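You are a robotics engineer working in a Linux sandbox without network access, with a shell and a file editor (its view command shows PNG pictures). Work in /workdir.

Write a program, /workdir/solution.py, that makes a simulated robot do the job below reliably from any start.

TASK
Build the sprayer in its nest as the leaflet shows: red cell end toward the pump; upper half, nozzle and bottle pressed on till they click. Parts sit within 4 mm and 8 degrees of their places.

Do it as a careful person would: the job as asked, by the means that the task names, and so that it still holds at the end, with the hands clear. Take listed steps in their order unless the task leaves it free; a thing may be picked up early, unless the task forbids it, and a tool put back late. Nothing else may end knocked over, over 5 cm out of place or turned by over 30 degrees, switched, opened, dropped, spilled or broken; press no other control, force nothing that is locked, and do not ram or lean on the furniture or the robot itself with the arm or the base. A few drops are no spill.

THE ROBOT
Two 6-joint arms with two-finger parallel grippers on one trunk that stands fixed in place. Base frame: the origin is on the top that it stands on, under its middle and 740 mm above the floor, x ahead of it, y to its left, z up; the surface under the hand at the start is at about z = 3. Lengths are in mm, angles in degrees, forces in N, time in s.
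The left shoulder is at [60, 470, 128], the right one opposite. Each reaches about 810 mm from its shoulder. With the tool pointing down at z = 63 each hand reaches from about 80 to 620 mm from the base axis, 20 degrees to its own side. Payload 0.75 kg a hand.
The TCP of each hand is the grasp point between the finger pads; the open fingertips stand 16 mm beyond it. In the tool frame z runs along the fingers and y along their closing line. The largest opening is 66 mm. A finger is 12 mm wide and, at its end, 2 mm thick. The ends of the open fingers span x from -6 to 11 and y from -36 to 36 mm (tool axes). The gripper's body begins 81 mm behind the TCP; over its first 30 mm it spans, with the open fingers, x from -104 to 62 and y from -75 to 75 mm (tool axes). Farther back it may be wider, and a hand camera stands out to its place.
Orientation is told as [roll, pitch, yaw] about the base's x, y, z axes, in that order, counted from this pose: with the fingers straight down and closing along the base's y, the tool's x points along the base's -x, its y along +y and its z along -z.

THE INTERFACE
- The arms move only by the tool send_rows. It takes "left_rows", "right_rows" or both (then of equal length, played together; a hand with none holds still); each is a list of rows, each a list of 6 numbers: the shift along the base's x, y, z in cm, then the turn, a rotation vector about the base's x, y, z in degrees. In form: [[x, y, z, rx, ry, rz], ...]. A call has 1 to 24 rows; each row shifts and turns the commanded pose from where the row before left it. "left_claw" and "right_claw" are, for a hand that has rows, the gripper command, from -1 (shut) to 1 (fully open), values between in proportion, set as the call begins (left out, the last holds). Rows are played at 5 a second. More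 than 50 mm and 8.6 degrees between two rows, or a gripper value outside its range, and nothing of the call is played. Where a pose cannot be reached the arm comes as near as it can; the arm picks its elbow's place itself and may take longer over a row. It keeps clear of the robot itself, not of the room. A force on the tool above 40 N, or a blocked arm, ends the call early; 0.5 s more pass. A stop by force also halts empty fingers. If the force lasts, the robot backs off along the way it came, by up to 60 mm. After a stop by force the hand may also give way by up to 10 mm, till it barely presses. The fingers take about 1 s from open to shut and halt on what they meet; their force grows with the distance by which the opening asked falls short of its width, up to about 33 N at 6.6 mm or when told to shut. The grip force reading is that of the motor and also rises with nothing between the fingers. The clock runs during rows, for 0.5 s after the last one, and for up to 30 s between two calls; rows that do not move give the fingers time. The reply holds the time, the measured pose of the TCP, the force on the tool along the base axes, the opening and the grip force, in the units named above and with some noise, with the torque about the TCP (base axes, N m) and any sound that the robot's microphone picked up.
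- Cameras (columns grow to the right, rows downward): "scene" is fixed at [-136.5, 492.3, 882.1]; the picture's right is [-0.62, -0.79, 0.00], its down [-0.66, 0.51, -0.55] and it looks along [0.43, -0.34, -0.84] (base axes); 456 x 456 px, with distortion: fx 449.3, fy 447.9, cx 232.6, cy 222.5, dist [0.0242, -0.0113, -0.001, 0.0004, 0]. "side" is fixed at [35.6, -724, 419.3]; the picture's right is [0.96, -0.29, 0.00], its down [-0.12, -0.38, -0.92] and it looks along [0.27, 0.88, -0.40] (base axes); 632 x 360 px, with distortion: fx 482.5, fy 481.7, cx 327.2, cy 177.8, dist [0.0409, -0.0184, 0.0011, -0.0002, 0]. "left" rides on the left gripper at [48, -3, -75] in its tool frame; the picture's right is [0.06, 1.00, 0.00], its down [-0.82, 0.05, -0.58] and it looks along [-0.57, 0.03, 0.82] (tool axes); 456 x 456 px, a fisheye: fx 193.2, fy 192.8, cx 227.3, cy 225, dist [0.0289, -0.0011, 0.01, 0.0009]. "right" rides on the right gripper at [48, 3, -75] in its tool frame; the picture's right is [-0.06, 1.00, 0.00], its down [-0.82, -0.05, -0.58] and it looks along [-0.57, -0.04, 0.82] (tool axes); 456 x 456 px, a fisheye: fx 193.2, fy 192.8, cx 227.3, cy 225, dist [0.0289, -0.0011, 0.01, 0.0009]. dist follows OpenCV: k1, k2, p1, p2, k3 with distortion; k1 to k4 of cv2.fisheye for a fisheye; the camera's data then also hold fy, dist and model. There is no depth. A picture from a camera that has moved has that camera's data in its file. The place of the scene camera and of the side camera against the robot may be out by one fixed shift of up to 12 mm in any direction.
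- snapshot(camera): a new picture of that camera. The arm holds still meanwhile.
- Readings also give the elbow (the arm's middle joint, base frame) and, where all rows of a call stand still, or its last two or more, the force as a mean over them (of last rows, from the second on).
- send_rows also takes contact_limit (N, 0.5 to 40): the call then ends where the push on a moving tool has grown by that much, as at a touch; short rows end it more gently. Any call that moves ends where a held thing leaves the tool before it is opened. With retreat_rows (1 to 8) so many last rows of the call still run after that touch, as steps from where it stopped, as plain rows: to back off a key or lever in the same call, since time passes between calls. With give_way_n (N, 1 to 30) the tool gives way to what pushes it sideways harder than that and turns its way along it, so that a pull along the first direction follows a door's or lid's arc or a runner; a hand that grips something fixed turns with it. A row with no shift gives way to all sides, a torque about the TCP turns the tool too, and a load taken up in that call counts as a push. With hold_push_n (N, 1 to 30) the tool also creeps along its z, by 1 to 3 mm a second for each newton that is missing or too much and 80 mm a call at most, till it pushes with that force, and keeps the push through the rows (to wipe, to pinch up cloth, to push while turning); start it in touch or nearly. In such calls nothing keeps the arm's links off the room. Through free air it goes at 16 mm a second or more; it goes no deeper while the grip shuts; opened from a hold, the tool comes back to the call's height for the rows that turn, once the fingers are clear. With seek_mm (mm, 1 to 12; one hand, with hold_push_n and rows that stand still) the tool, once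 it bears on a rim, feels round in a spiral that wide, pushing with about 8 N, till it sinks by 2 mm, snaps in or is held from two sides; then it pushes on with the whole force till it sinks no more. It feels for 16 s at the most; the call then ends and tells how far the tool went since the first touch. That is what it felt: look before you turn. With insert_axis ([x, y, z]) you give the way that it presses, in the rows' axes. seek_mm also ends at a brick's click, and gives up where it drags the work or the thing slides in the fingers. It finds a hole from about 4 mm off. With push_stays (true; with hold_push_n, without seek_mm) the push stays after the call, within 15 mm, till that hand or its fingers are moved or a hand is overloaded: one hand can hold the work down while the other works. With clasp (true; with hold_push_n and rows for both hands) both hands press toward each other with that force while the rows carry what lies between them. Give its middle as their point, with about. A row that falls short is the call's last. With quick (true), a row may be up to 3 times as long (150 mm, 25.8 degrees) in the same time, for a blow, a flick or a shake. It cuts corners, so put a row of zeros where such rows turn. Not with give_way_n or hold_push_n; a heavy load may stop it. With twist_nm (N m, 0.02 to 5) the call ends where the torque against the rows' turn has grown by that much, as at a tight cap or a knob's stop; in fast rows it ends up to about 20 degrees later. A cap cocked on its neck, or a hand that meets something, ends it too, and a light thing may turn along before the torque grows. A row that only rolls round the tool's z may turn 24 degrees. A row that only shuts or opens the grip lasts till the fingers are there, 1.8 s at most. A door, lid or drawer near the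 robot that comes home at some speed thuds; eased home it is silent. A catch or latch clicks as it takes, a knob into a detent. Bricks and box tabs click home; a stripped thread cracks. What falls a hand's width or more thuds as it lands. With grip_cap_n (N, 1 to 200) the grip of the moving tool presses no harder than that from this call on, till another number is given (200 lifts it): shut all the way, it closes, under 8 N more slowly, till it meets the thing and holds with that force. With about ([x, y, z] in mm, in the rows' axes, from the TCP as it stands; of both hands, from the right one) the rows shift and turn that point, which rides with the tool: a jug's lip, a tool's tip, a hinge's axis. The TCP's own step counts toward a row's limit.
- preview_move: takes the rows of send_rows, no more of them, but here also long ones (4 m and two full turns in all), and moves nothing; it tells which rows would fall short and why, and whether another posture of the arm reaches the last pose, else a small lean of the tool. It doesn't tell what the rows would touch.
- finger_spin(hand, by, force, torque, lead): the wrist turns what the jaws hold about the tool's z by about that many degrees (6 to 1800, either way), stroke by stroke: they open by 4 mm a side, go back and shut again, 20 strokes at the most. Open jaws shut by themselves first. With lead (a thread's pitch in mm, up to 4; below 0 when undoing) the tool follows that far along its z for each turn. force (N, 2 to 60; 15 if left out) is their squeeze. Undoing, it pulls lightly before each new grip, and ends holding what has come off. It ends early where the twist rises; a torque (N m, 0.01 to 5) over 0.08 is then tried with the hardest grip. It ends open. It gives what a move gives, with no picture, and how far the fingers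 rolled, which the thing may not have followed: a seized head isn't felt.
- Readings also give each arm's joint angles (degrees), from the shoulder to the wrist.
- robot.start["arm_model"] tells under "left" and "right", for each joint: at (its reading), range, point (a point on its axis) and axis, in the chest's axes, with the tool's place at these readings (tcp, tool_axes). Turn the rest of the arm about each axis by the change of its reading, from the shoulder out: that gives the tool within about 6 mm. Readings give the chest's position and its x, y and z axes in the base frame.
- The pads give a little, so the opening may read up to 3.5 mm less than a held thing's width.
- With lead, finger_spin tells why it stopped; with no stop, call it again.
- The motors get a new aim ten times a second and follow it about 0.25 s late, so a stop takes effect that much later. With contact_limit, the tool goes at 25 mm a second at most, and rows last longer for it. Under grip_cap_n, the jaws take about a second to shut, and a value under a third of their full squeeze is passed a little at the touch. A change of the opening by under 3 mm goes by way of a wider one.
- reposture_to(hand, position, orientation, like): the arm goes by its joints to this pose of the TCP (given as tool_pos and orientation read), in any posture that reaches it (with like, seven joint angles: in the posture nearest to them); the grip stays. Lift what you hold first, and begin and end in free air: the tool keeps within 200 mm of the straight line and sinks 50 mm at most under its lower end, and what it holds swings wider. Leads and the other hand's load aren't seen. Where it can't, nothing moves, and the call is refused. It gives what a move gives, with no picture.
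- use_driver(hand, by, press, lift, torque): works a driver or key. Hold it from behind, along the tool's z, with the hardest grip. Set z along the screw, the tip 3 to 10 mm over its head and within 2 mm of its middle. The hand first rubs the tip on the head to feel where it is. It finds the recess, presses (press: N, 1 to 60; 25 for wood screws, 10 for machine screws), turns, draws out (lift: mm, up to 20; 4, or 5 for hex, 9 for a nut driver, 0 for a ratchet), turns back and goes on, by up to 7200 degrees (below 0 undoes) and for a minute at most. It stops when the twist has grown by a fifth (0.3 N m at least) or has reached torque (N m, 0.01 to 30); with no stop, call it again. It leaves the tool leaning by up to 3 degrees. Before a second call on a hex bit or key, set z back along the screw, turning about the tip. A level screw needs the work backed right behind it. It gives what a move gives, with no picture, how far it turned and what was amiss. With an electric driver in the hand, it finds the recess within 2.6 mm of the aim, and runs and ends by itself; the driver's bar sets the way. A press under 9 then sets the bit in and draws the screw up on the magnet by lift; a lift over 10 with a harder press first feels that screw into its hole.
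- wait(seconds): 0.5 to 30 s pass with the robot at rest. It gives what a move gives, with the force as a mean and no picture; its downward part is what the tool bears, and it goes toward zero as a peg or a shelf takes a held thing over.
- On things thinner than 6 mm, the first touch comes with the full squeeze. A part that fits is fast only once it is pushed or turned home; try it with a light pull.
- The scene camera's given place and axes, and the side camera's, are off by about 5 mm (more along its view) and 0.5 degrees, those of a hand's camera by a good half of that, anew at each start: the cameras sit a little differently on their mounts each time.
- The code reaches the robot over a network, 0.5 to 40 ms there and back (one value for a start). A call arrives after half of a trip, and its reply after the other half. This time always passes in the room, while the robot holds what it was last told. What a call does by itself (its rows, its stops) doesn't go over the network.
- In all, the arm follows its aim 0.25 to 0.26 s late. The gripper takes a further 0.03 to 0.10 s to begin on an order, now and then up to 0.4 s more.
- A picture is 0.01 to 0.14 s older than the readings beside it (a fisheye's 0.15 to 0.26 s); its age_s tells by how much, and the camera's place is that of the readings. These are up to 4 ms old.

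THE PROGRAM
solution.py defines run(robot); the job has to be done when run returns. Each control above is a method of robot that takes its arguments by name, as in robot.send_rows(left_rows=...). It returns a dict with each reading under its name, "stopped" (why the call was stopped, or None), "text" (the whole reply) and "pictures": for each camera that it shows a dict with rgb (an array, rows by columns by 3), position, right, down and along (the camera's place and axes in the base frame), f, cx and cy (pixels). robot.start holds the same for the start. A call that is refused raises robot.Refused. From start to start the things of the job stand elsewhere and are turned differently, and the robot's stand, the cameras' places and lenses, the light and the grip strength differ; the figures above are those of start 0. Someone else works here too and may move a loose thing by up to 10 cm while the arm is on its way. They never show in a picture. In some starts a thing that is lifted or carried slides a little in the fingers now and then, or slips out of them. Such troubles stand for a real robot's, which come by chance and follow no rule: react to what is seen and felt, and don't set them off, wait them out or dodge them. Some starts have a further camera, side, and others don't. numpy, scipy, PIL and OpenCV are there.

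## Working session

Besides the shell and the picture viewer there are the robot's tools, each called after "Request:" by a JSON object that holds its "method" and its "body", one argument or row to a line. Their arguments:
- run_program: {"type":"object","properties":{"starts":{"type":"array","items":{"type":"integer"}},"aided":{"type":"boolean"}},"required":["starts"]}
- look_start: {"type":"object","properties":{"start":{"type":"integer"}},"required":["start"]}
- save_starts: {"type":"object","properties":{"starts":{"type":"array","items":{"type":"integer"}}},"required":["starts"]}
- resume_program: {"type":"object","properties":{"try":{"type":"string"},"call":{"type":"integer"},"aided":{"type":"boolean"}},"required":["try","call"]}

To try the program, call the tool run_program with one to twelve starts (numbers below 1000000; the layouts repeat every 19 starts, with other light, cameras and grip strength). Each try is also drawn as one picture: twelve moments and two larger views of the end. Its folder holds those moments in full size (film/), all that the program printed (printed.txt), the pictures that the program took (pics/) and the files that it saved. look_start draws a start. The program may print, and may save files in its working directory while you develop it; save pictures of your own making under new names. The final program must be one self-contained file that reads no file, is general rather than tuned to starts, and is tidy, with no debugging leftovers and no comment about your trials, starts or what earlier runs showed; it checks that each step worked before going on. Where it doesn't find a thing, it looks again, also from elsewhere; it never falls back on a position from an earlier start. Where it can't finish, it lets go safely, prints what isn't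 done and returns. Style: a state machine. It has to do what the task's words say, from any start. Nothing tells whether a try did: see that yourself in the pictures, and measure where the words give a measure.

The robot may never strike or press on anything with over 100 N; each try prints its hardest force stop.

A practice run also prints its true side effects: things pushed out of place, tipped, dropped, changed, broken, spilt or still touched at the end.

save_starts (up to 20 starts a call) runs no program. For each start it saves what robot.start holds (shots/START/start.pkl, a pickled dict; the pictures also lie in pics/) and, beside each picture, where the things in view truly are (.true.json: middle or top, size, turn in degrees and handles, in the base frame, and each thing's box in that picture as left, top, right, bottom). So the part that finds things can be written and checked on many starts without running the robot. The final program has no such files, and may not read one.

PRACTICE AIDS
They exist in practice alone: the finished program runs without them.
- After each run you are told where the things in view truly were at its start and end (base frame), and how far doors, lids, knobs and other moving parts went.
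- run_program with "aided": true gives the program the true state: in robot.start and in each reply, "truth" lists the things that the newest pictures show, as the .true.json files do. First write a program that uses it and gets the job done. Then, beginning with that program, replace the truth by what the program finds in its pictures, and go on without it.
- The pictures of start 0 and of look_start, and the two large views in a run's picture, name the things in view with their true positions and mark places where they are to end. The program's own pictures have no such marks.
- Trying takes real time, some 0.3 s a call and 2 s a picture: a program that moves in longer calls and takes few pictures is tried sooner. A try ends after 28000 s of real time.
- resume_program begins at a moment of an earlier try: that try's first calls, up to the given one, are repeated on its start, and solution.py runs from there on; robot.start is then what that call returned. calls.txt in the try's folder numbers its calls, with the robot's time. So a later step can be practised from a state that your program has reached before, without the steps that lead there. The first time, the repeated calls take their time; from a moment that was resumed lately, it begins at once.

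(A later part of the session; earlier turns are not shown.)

View /workdir/m_scene_0.png

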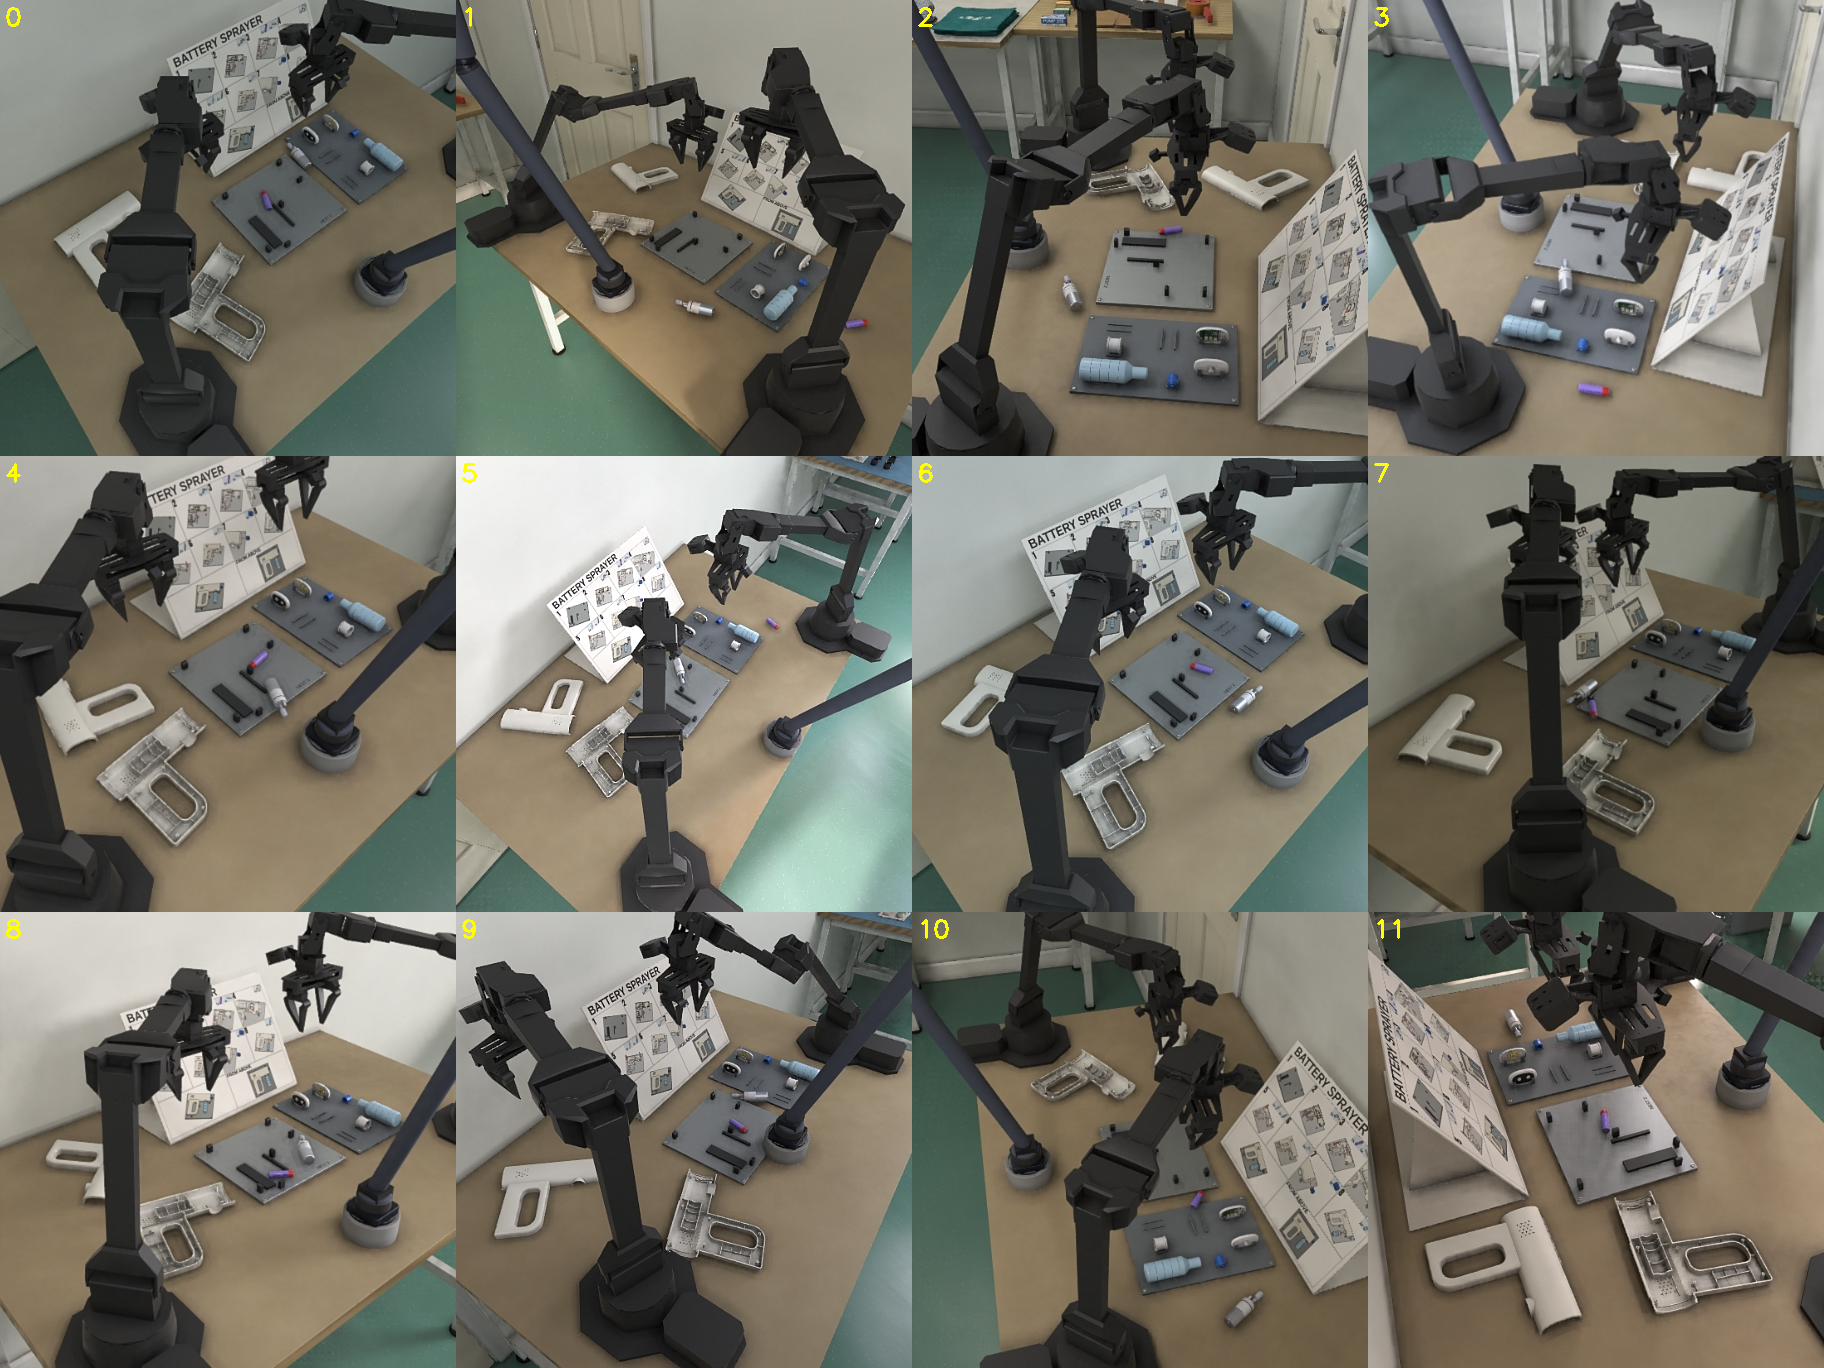

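View /workdir/m_right_0.png

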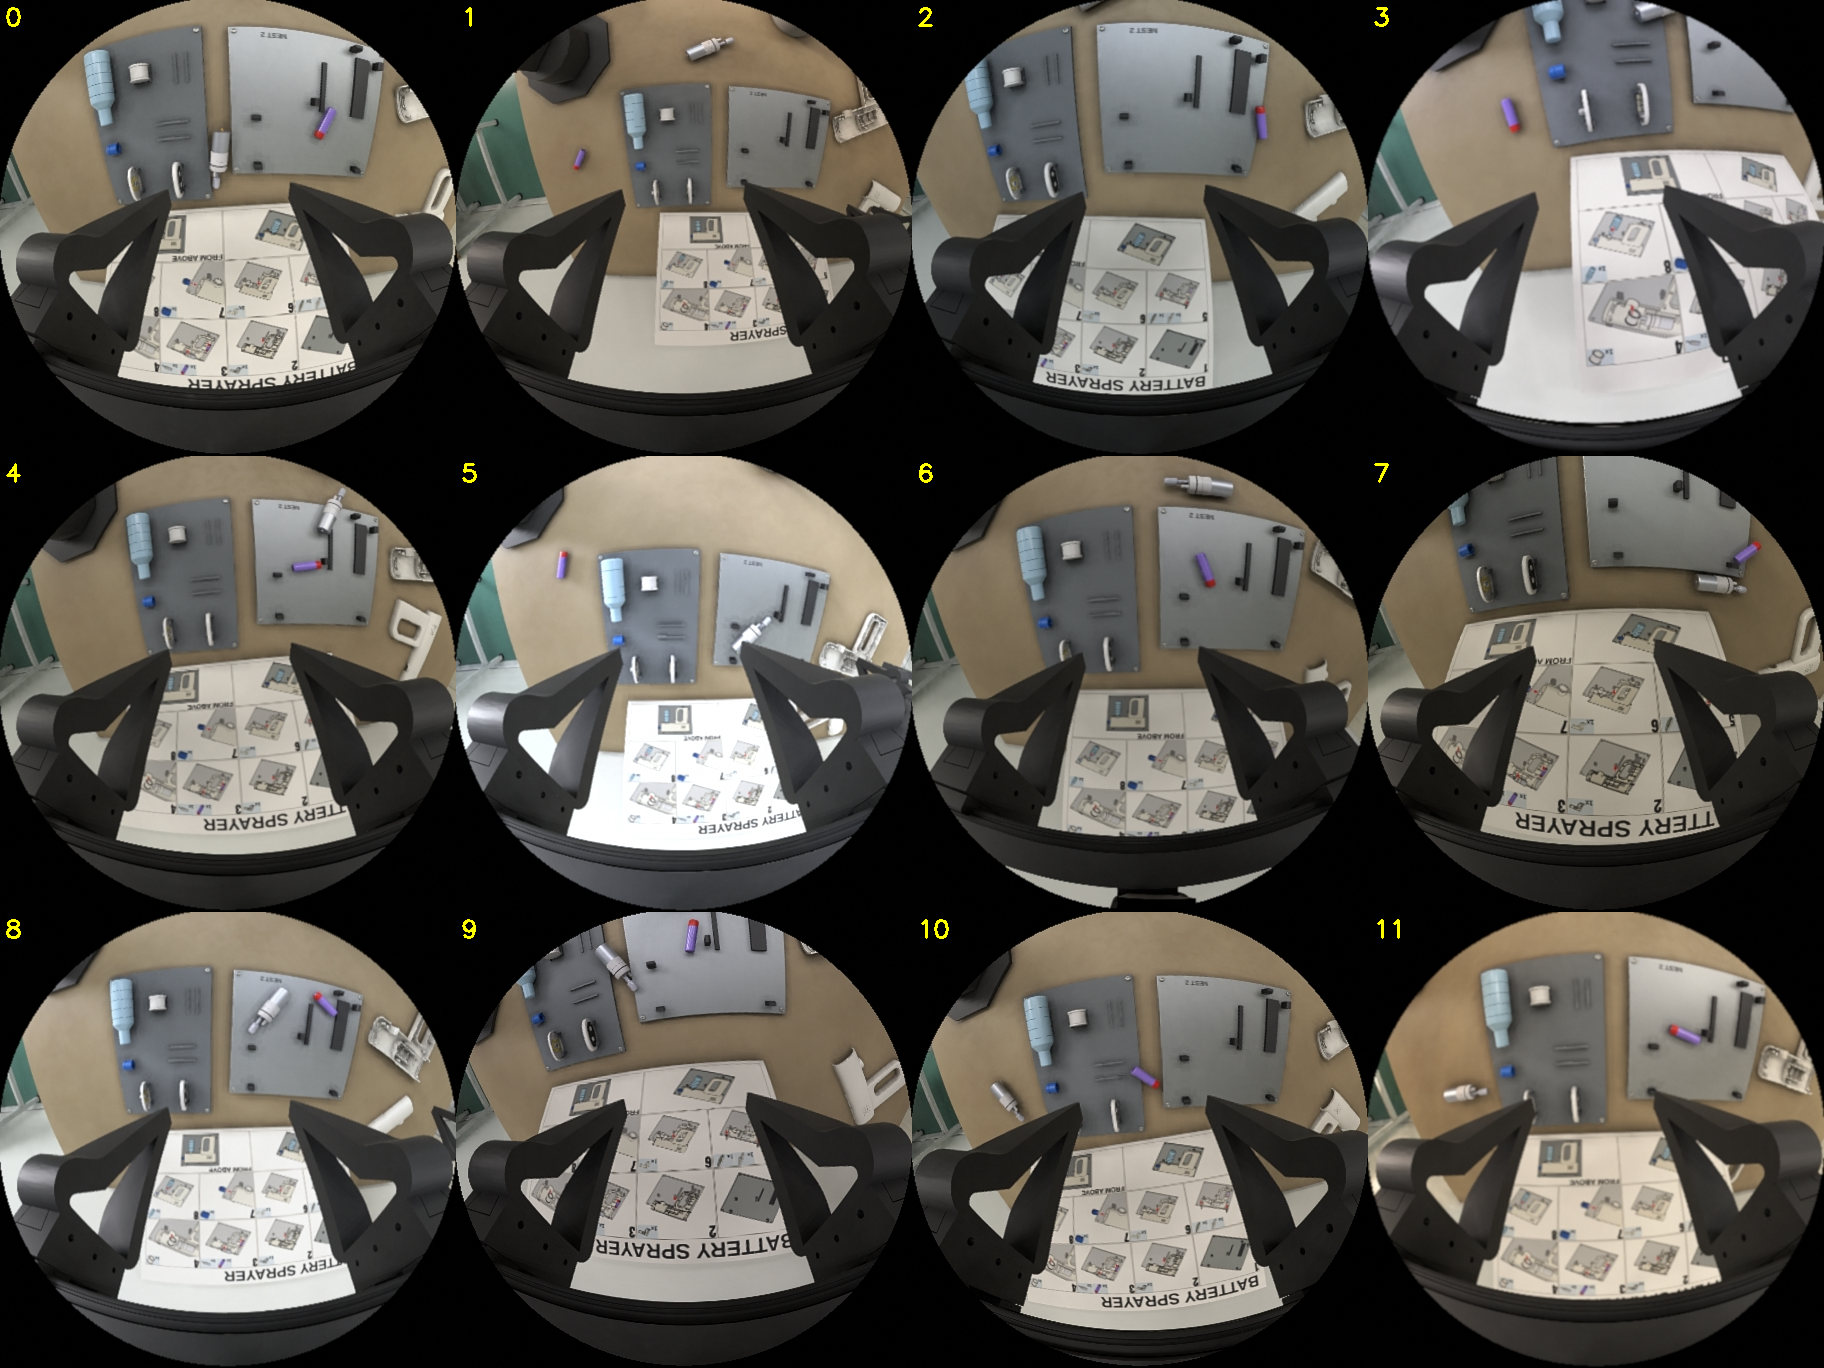

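Request:
{"method": "look_start", "body": {
  "start": 2
}}

```text
clock: 0.0
left_tool_pos: [302.3, 183.1, 244.5]
left_orientation: [0.6, 0.4, -0.2]
left_wrist_force: [0.0, -0.1, 0.5]
left_wrist_torque: [0.03, 0.01, 0.0]
left_opening: 65.9
left_finger_force: 0.0
left_joint angles: [49.8, 3.8, 0.0, 82.3, 0.0, 94.7, 49.6]
left_elbow: [110.5, 411.7, 422.3]
right_tool_pos: [339.7, -92.0, 215.9]
right_orientation: [-0.6, 0.5, 0.3]
right_wrist_force: [0.0, 1.1, 0.5]
right_wrist_torque: [0.01, 0.01, 0.01]
right_opening: 65.9
right_finger_force: 0.0
right_joint angles: [53.5, 23.8, 0.0, 59.1, 0.0, 97.9, 53.2]
right_elbow: [164.6, -331.1, 380.3]
chest position: [0.1, -0.1, 128.0]
chest axes: [[1.0, 0.0004, 0.0], [-0.0004, 1.0, 0.0], [0.0, 0.0, 1.0]]
pictures: runs/002_start2/pics/000_scene.png, runs/002_start2/pics/000_right.png, runs/002_start2/pics/000_left.png, runs/002_start2/pics/000_side.png
```

```bash
mkdir -p /workdir/dev; cd /workdir; cat > dev/base.py <<'E'
import math, pickle, os, time
import numpy as np, cv2
from scipy.spatial.transform import Rotation as Rot
R0 = np.diag([-1.0, 1.0, -1.0])
def rpy(r, p, y):
    return Rot.from_euler('xyz', [r, p, y], degrees=True).as_matrix() @ R0
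def rotv(v):
    return Rot.from_rotvec(np.radians(v)).as_matrix()
def vrot(R):
    return np.degrees(Rot.from_matrix(R).as_rotvec())
class Arm:
    def __init__(s, robot, hand):
        s.robot, s.hand = robot, hand
        s.read(robot.start)
        s.cp, s.cR = s.p.copy(), s.R.copy()
    def read(s, r):
        s.r = r
        s.p = np.array(r[s.hand + '_tool_pos'], float)
        s.R = rpy(*r[s.hand + '_orientation'])
    def rows(s, p, R, step=40, turn=8):
        d = np.asarray(p, float) - s.cp; w = vrot(R @ s.cR.T)
        n = max(1, int(math.ceil(max(np.linalg.norm(d) / step, np.linalg.norm(w) / turn))))
        return [list(d / n / 10) + list(w / n)] * n
    def go(s, p, R=None, claw=None, step=40, turn=8, still=0, **kw):
        R = s.cR if R is None else R
        rows = s.rows(p, R, step, turn) + [[0.0] * 6] * still
        while rows:
            a = {s.hand + '_rows': rows[:24]}
            if claw is not None: a[s.hand + '_claw'] = claw
            r = s.robot.send_rows(**a, **kw)
            rows = rows[24:]
        s.cp, s.cR = np.array(p, float), R
        s.read(r)
        return r
E
cat > exp1.py <<'E'
def run(robot):
    print(os.getcwd(), os.listdir('.'), os.path.exists('/workdir/dev/base.py'))
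    print([a for a in dir(robot) if not a.startswith('_')])
    a = Arm(robot, 'right')
    r = a.go([330,-100,220])
    print(r['text']); print(r.keys(), r.get('pictures',{}).keys())
    for z,x in ((215,440),(150,400),(85,370)):
        for y in (40,-55,-150,-245):
            r = a.go([x,y,z+50], rpy(0,-75,0), still=2)
            print(a.cp, a.p, r['right_orientation'], r['stopped'], r['clock'])
            r = robot.snapshot(camera='right')
    print(r['text'])
E
cat dev/base.py exp1.py > solution.py
```

```text
(no output)
```

Request:
{"method": "run_program", "body": {
  "starts": [6]
}}

```text
start 6: the program ran to its end; ended at 22 s after 25 calls; force stops 0; side effects: none; picture: runs/003_start6/film.png
truly, at the start (base frame, mm): lower housing half middle [172.0, 238.0, 8.0], turned -101.0 degrees; sprayer pump middle [142.0, -83.0, 12.0], turned -90.0 degrees; purple battery cell middle [267.0, -75.0, 15.0], turned -67.0 degrees; flanged bottle collar middle [230.0, -261.0, 20.0], turned -90.0 degrees; black-keyed switch panel middle [395.0, -225.0, 23.0], turned 0.0 degrees; muzzle plate middle [395.0, -301.0, 23.0], turned 0.0 degrees; upper housing half middle [493.0, 312.0, 10.0], turned -157.0 degrees; spray nozzle middle [334.0, -327.0, 15.0], turned 0.0 degrees; sprayer bottle middle [239.0, -322.0, 24.0], turned -90.0 degrees; sprayer leaflet middle [577.0, -99.0, 133.0], turned -91.0 degrees
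truly, at the end (base frame, mm): lower housing half middle [172.0, 238.0, 8.0], turned -101.0 degrees; sprayer pump middle [142.0, -83.0, 12.0], turned -90.0 degrees; purple battery cell middle [267.0, -75.0, 15.0], turned -67.0 degrees; flanged bottle collar middle [230.0, -261.0, 20.0], turned -90.0 degrees; black-keyed switch panel middle [395.0, -225.0, 23.0], turned 0.0 degrees; muzzle plate middle [395.0, -301.0, 23.0], turned 0.0 degrees; upper housing half middle [493.0, 312.0, 10.0], turned -157.0 degrees; spray nozzle middle [334.0, -327.0, 15.0], turned 0.0 degrees; sprayer bottle middle [239.0, -322.0, 24.0], turned -90.0 degrees; sprayer leaflet middle [577.0, -99.0, 133.0], turned -91.0 degrees
/workdir/runs/003_start6 ['.link', 'solution.py', 'printed.txt', 'pics'] True
['Refused', 'start']
clock: 0.9
left_tool_pos: [325.5, 134.6, 216.4]
left_orientation: [0.7, 0.6, -0.3]
left_wrist_force: [-1.1, 2.2, -1.8]
left_wrist_torque: [-0.17, -0.09, -0.01]
left_opening: 66.0
left_finger_force: 0.0
left_joint angles: [51.6, 14.2, 0.0, 73.5, 0.1, 93.3, 51.2]
left_elbow: [141.8, 367.4, 404.3]
right_tool_pos: [329.7, -101.4, 219.1]
right_orientation: [-0.7, 0.5, 0.5]
right_wrist_force: [-4.2, -6.8, -3.5]
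right_wrist_torque: [0.11, -0.1, 0.01]
right_opening: 66.2
right_finger_force: 0.0
right_joint angles: [53.8, 20.6, 0.0, 63.5, 0.0, 96.8, 53.3]
right_elbow: [155.0, -341.2, 388.8]
right joints allow a turn about the tool's z of: [120.0, -220.0]
chest position: [0.2, 0.1, 128.0]
chest axes: [[1.0, 0.0, 0.0], [0.0, 1.0, 0.0], [0.0, 0.0, 1.0]]
dict_keys(['stopped', 'text', 'clock', 'left_tool_pos', 'left_orientation', 'left_wrist_force', 'left_wrist_torque', 'left_opening', 'left_finger_force', 'left_joint angles', 'left_elbow', 'right_tool_pos', 'right_orientation', 'right_wrist_force', 'right_wrist_torque', 'right_opening', 'right_finger_force', 'right_joint angles', 'right_elbow', "right joints allow a turn about the tool's z of", 'chest position', 'chest axes', 'pictures']) dict_keys([])
[440.  40. 265.] [448.5   3.3 266.6] [1.1, -67.2, -3.8] None 3.5
[440. -55. 265.] [430.  -68.2 248.9] [-4.2, -66.1, 4.3] None 5.0
[ 440. -150.  265.] [ 428.2 -160.8  254.5] [-2.6, -66.5, 3.2] None 6.5
[ 440. -245.  265.] [ 428.2 -258.   257.2] [-0.8, -66.6, 1.5] None 8.0
[400.  40. 200.] [399.   13.9 194.1] [0.8, -67.2, -2.1] None 10.6
[400. -55. 200.] [387.  -67.7 186.3] [-3.8, -66.6, 4.2] None 12.1
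[ 400. -150.  200.] [ 386.7 -163.9  189.4] [-2.9, -66.8, 3.4] None 13.6
[ 400. -245.  200.] [ 387.4 -260.6  192.6] [-1.7, -66.8, 2.3] None 15.2
[370.  40. 135.] [358.3  20.8 129.2] [-1.5, -67.2, 2.5] None 17.7
[370. -55. 135.] [355.3 -71.7 122.1] [-4.0, -66.9, 4.4] None 19.2
[ 370. -150.  135.] [ 355.1 -165.6  127.5] [-2.8, -67.0, 3.4] None 20.8
[ 370. -245.  135.] [ 357.3 -261.6  130.7] [-1.8, -67.0, 2.5] None 22.3
taken
```

```bash
cd /workdir; ls runs/003_start6 runs/003_start6/pics; cat runs/003_start6/calls.txt | head; cat > dev/mont.py <<'E'
import cv2,numpy as np,sys
def mont(ims,out,n=4,labels=None):
    H=max(i.shape[0] for i in ims);W=max(i.shape[1] for i in ims)
    M=np.zeros((H*((len(ims)+n-1)//n),W*n,3),np.uint8)
    for j,im in enumerate(ims):
        im=im.copy()
        if labels: cv2.putText(im,str(labels[j]),(3,16),0,0.5,(0,255,255),1)
        M[j//n*H:j//n*H+im.shape[0],j%n*W:j%n*W+im.shape[1]]=im
    cv2.imwrite(out,M)
if __name__=='__main__':
    out=sys.argv[1]; n=int(sys.argv[2]); sc=float(sys.argv[3]); flip=int(sys.argv[4]); fs=sys.argv[5:]
    ims=[cv2.imread(f) for f in fs]
    ims=[cv2.resize(i[::-1,::-1] if flip else i,None,fx=sc,fy=sc,interpolation=cv2.INTER_CUBIC if sc>1 else cv2.INTER_AREA) for i in ims]
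    mont(ims,out,n,[f.split('/')[-1][:-4] for f in fs])
E
python3 dev/mont.py v.png 4 1 1 $(ls runs/003_start6/pics/*right.png | tail -12)
```

```text
runs/003_start6:
calls.txt
film
film.png
pics
printed.txt
solution.py

runs/003_start6/pics:
000_left.json
000_left.png
000_right.json
000_right.png
000_scene.json
000_scene.png
000_side.json
000_side.png
003_right.json
003_right.png
005_right.json
005_right.png
008_right.json
008_right.png
010_right.json
010_right.png
012_right.json
012_right.png
015_right.json
015_right.png
017_right.json
017_right.png
019_right.json
019_right.png
022_right.json
022_right.png
024_right.json
024_right.png
026_right.json
026_right.png
028_right.json
028_right.png
1 0.9 s send_rows
2 3.5 s send_rows
3 3.5 s snapshot
4 5.0 s send_rows
5 5.0 s snapshot
6 6.5 s send_rows
7 6.5 s snapshot
8 8.0 s send_rows
9 8.0 s snapshot
10 10.6 s send_rows
```

View /workdir/v.png

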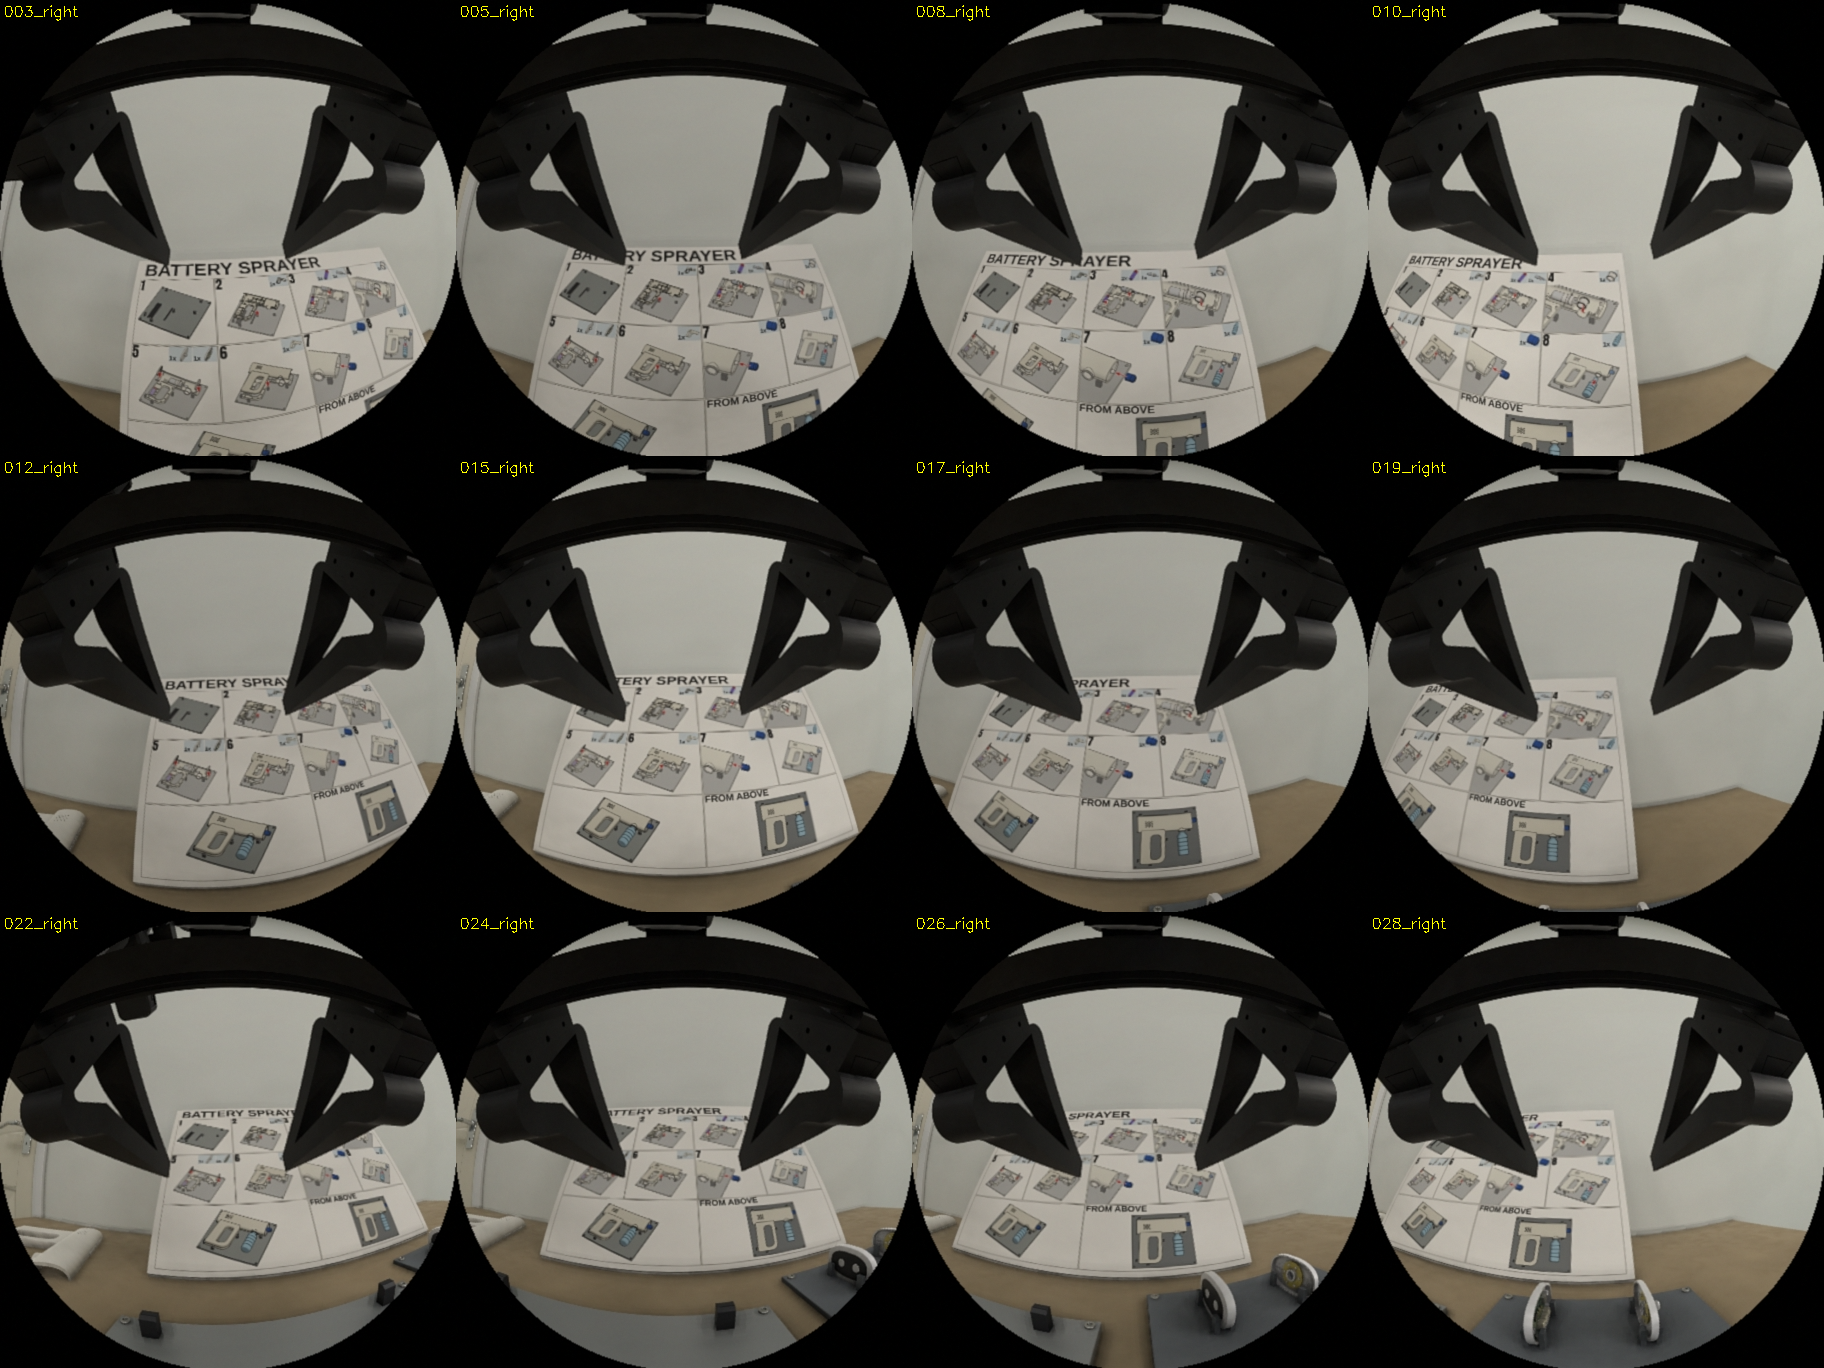

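```bash
cd /workdir; cat >> dev/base.py <<'E'
    def to(s, p, R, n=2, **kw):
        p = np.asarray(p, float)
        for i in range(n):
            r = s.go(s.cp + (p - s.p), R @ s.R.T @ s.cR, still=1, **kw)
        return r
E
cat > exp1.py <<'E'
def run(robot):
    a = Arm(robot, 'right')
    l = Arm(robot, 'left')
    l.go([300,330,250])
    R=rpy(0,-55,0)
    a.to([400,-100,260],R)
    for s_,ys in ((225,(55,-48,-150,-252)),(140,(-252,-150,-48,55)),(60,(-10,-210))):
        for y in ys:
            t=np.array([481+s_*0.45,y,s_*0.89])
            p=t-48*R[:,0]-52*R[:,2]
            r = a.to(p, R)
            print(p.round(), a.p, r['right_orientation'], r['stopped'], r['clock'])
            r = robot.snapshot(camera='right')
E
cat dev/base.py exp1.py > solution.py
```

```text
(no output)
```

Request:
{"method": "run_program", "body": {
  "starts": [6]
}}

```text
start 6: the program ran to its end; ended at 28 s after 33 calls; force stops 0; side effects: none; picture: runs/004_start6/film.png
truly, at the start (base frame, mm): lower housing half middle [172.0, 238.0, 8.0], turned -101.0 degrees; sprayer pump middle [142.0, -83.0, 12.0], turned -90.0 degrees; purple battery cell middle [267.0, -75.0, 15.0], turned -67.0 degrees; flanged bottle collar middle [230.0, -261.0, 20.0], turned -90.0 degrees; black-keyed switch panel middle [395.0, -225.0, 23.0], turned 0.0 degrees; muzzle plate middle [395.0, -301.0, 23.0], turned 0.0 degrees; upper housing half middle [493.0, 312.0, 10.0], turned -157.0 degrees; spray nozzle middle [334.0, -327.0, 15.0], turned 0.0 degrees; sprayer bottle middle [239.0, -322.0, 24.0], turned -90.0 degrees; sprayer leaflet middle [577.0, -99.0, 133.0], turned -91.0 degrees
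truly, at the end (base frame, mm): lower housing half middle [172.0, 238.0, 8.0], turned -101.0 degrees; sprayer pump middle [142.0, -83.0, 12.0], turned -90.0 degrees; purple battery cell middle [267.0, -75.0, 15.0], turned -67.0 degrees; flanged bottle collar middle [230.0, -261.0, 20.0], turned -90.0 degrees; black-keyed switch panel middle [395.0, -225.0, 23.0], turned 0.0 degrees; muzzle plate middle [395.0, -301.0, 23.0], turned 0.0 degrees; upper housing half middle [493.0, 312.0, 10.0], turned -157.0 degrees; spray nozzle middle [334.0, -327.0, 15.0], turned 0.0 degrees; sprayer bottle middle [239.0, -322.0, 24.0], turned -90.0 degrees; sprayer leaflet middle [577.0, -99.0, 133.0], turned -91.0 degrees
[567.  55. 269.] [507.7   3.7 261.8] [-0.3, -54.9, 0.6] None 6.7
[567. -48. 269.] [567.4 -45.2 269. ] [0.3, -55.0, -0.2] None 8.9
[ 567. -150.  269.] [ 566.3 -151.6  272.2] [0.4, -55.2, -0.4] None 11.2
[ 567. -252.  269.] [ 567.1 -253.   270.5] [0.3, -54.9, -0.3] None 13.4
[ 529. -252.  194.] [ 525.8 -252.   195. ] [0.1, -55.1, 0.2] None 15.6
[ 529. -150.  194.] [ 529.5 -151.4  193.9] [-0.1, -55.0, -0.2] None 17.9
[529. -48. 194.] [529.1 -46.  189.6] [-0.6, -55.0, 0.6] None 20.1
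[529.  55. 194.] [529.3  20.5 196. ] [0.0, -55.1, 0.1] None 22.3
[493. -10. 123.] [491.6  -9.3 117.5] [-0.9, -54.7, 1.0] None 24.7
[ 493. -210.  123.] [ 492.6 -210.4  130.4] [1.6, -55.5, -1.2] None 27.5
```

```bash
cd /workdir; cat > dev/undist.py <<'E'
import cv2,numpy as np,json,sys
def rays(cam,px):
    px=np.asarray(px,float)
    x=(px[...,0]-cam['cx'])/cam['f']; y=(px[...,1]-cam['cy'])/cam['fy']
    k=cam['dist']; td=np.hypot(x,y); t=td.copy()
    for i in range(8):
        t2=t*t; t=t-(t*(1+t2*(k[0]+t2*(k[1]+t2*(k[2]+t2*k[3]))))-td)/(1+t2*(3*k[0]+t2*(5*k[1]+t2*(7*k[2]+t2*9*k[3]))))
    s=np.sin(t)/np.maximum(td,1e-9)
    return np.stack([x*s,y*s,np.cos(t)],-1)
def proj(cam,P):
    r=np.hypot(P[...,0],P[...,1]); t=np.arctan2(r,P[...,2]); k=cam['dist']; t2=t*t
    s=t*(1+t2*(k[0]+t2*(k[1]+t2*(k[2]+t2*k[3]))))/np.maximum(r,1e-9)
    return np.stack([cam['cx']+cam['f']*P[...,0]*s,cam['cy']+cam['fy']*P[...,1]*s],-1)
def view(f,ang=30,fov=70,n=600):
    im=cv2.imread(f); cam=json.load(open(f[:-4]+'.json'))
    u=(np.arange(n)-n/2)/(n/2)*np.tan(np.radians(fov/2))
    X,Y=np.meshgrid(-u,-u); a=np.radians(ang)
    P=np.stack([X,Y*np.cos(a)-np.sin(a),Y*np.sin(a)+np.cos(a)],-1)
    m=proj(cam,P).astype(np.float32)
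    return cv2.remap(im,m,None,cv2.INTER_CUBIC)
E
python3 -c "
import sys,glob; sys.path.insert(0,'dev')
from undist import *; from mont import mont
fs=sorted(glob.glob('runs/004_start6/pics/*right.png'))[1:]
ims=[view(f,38,80,620) for f in fs]
ims=[np.clip(i*1.4,0,255).astype(np.uint8) for i in ims]
mont([ims[i] for i in (1,2,3,6,5,4)],'v.png',3)
mont([ims[i] for i in (7,8,9)],'v2.png',3)
"
```

```text
(no output)
```

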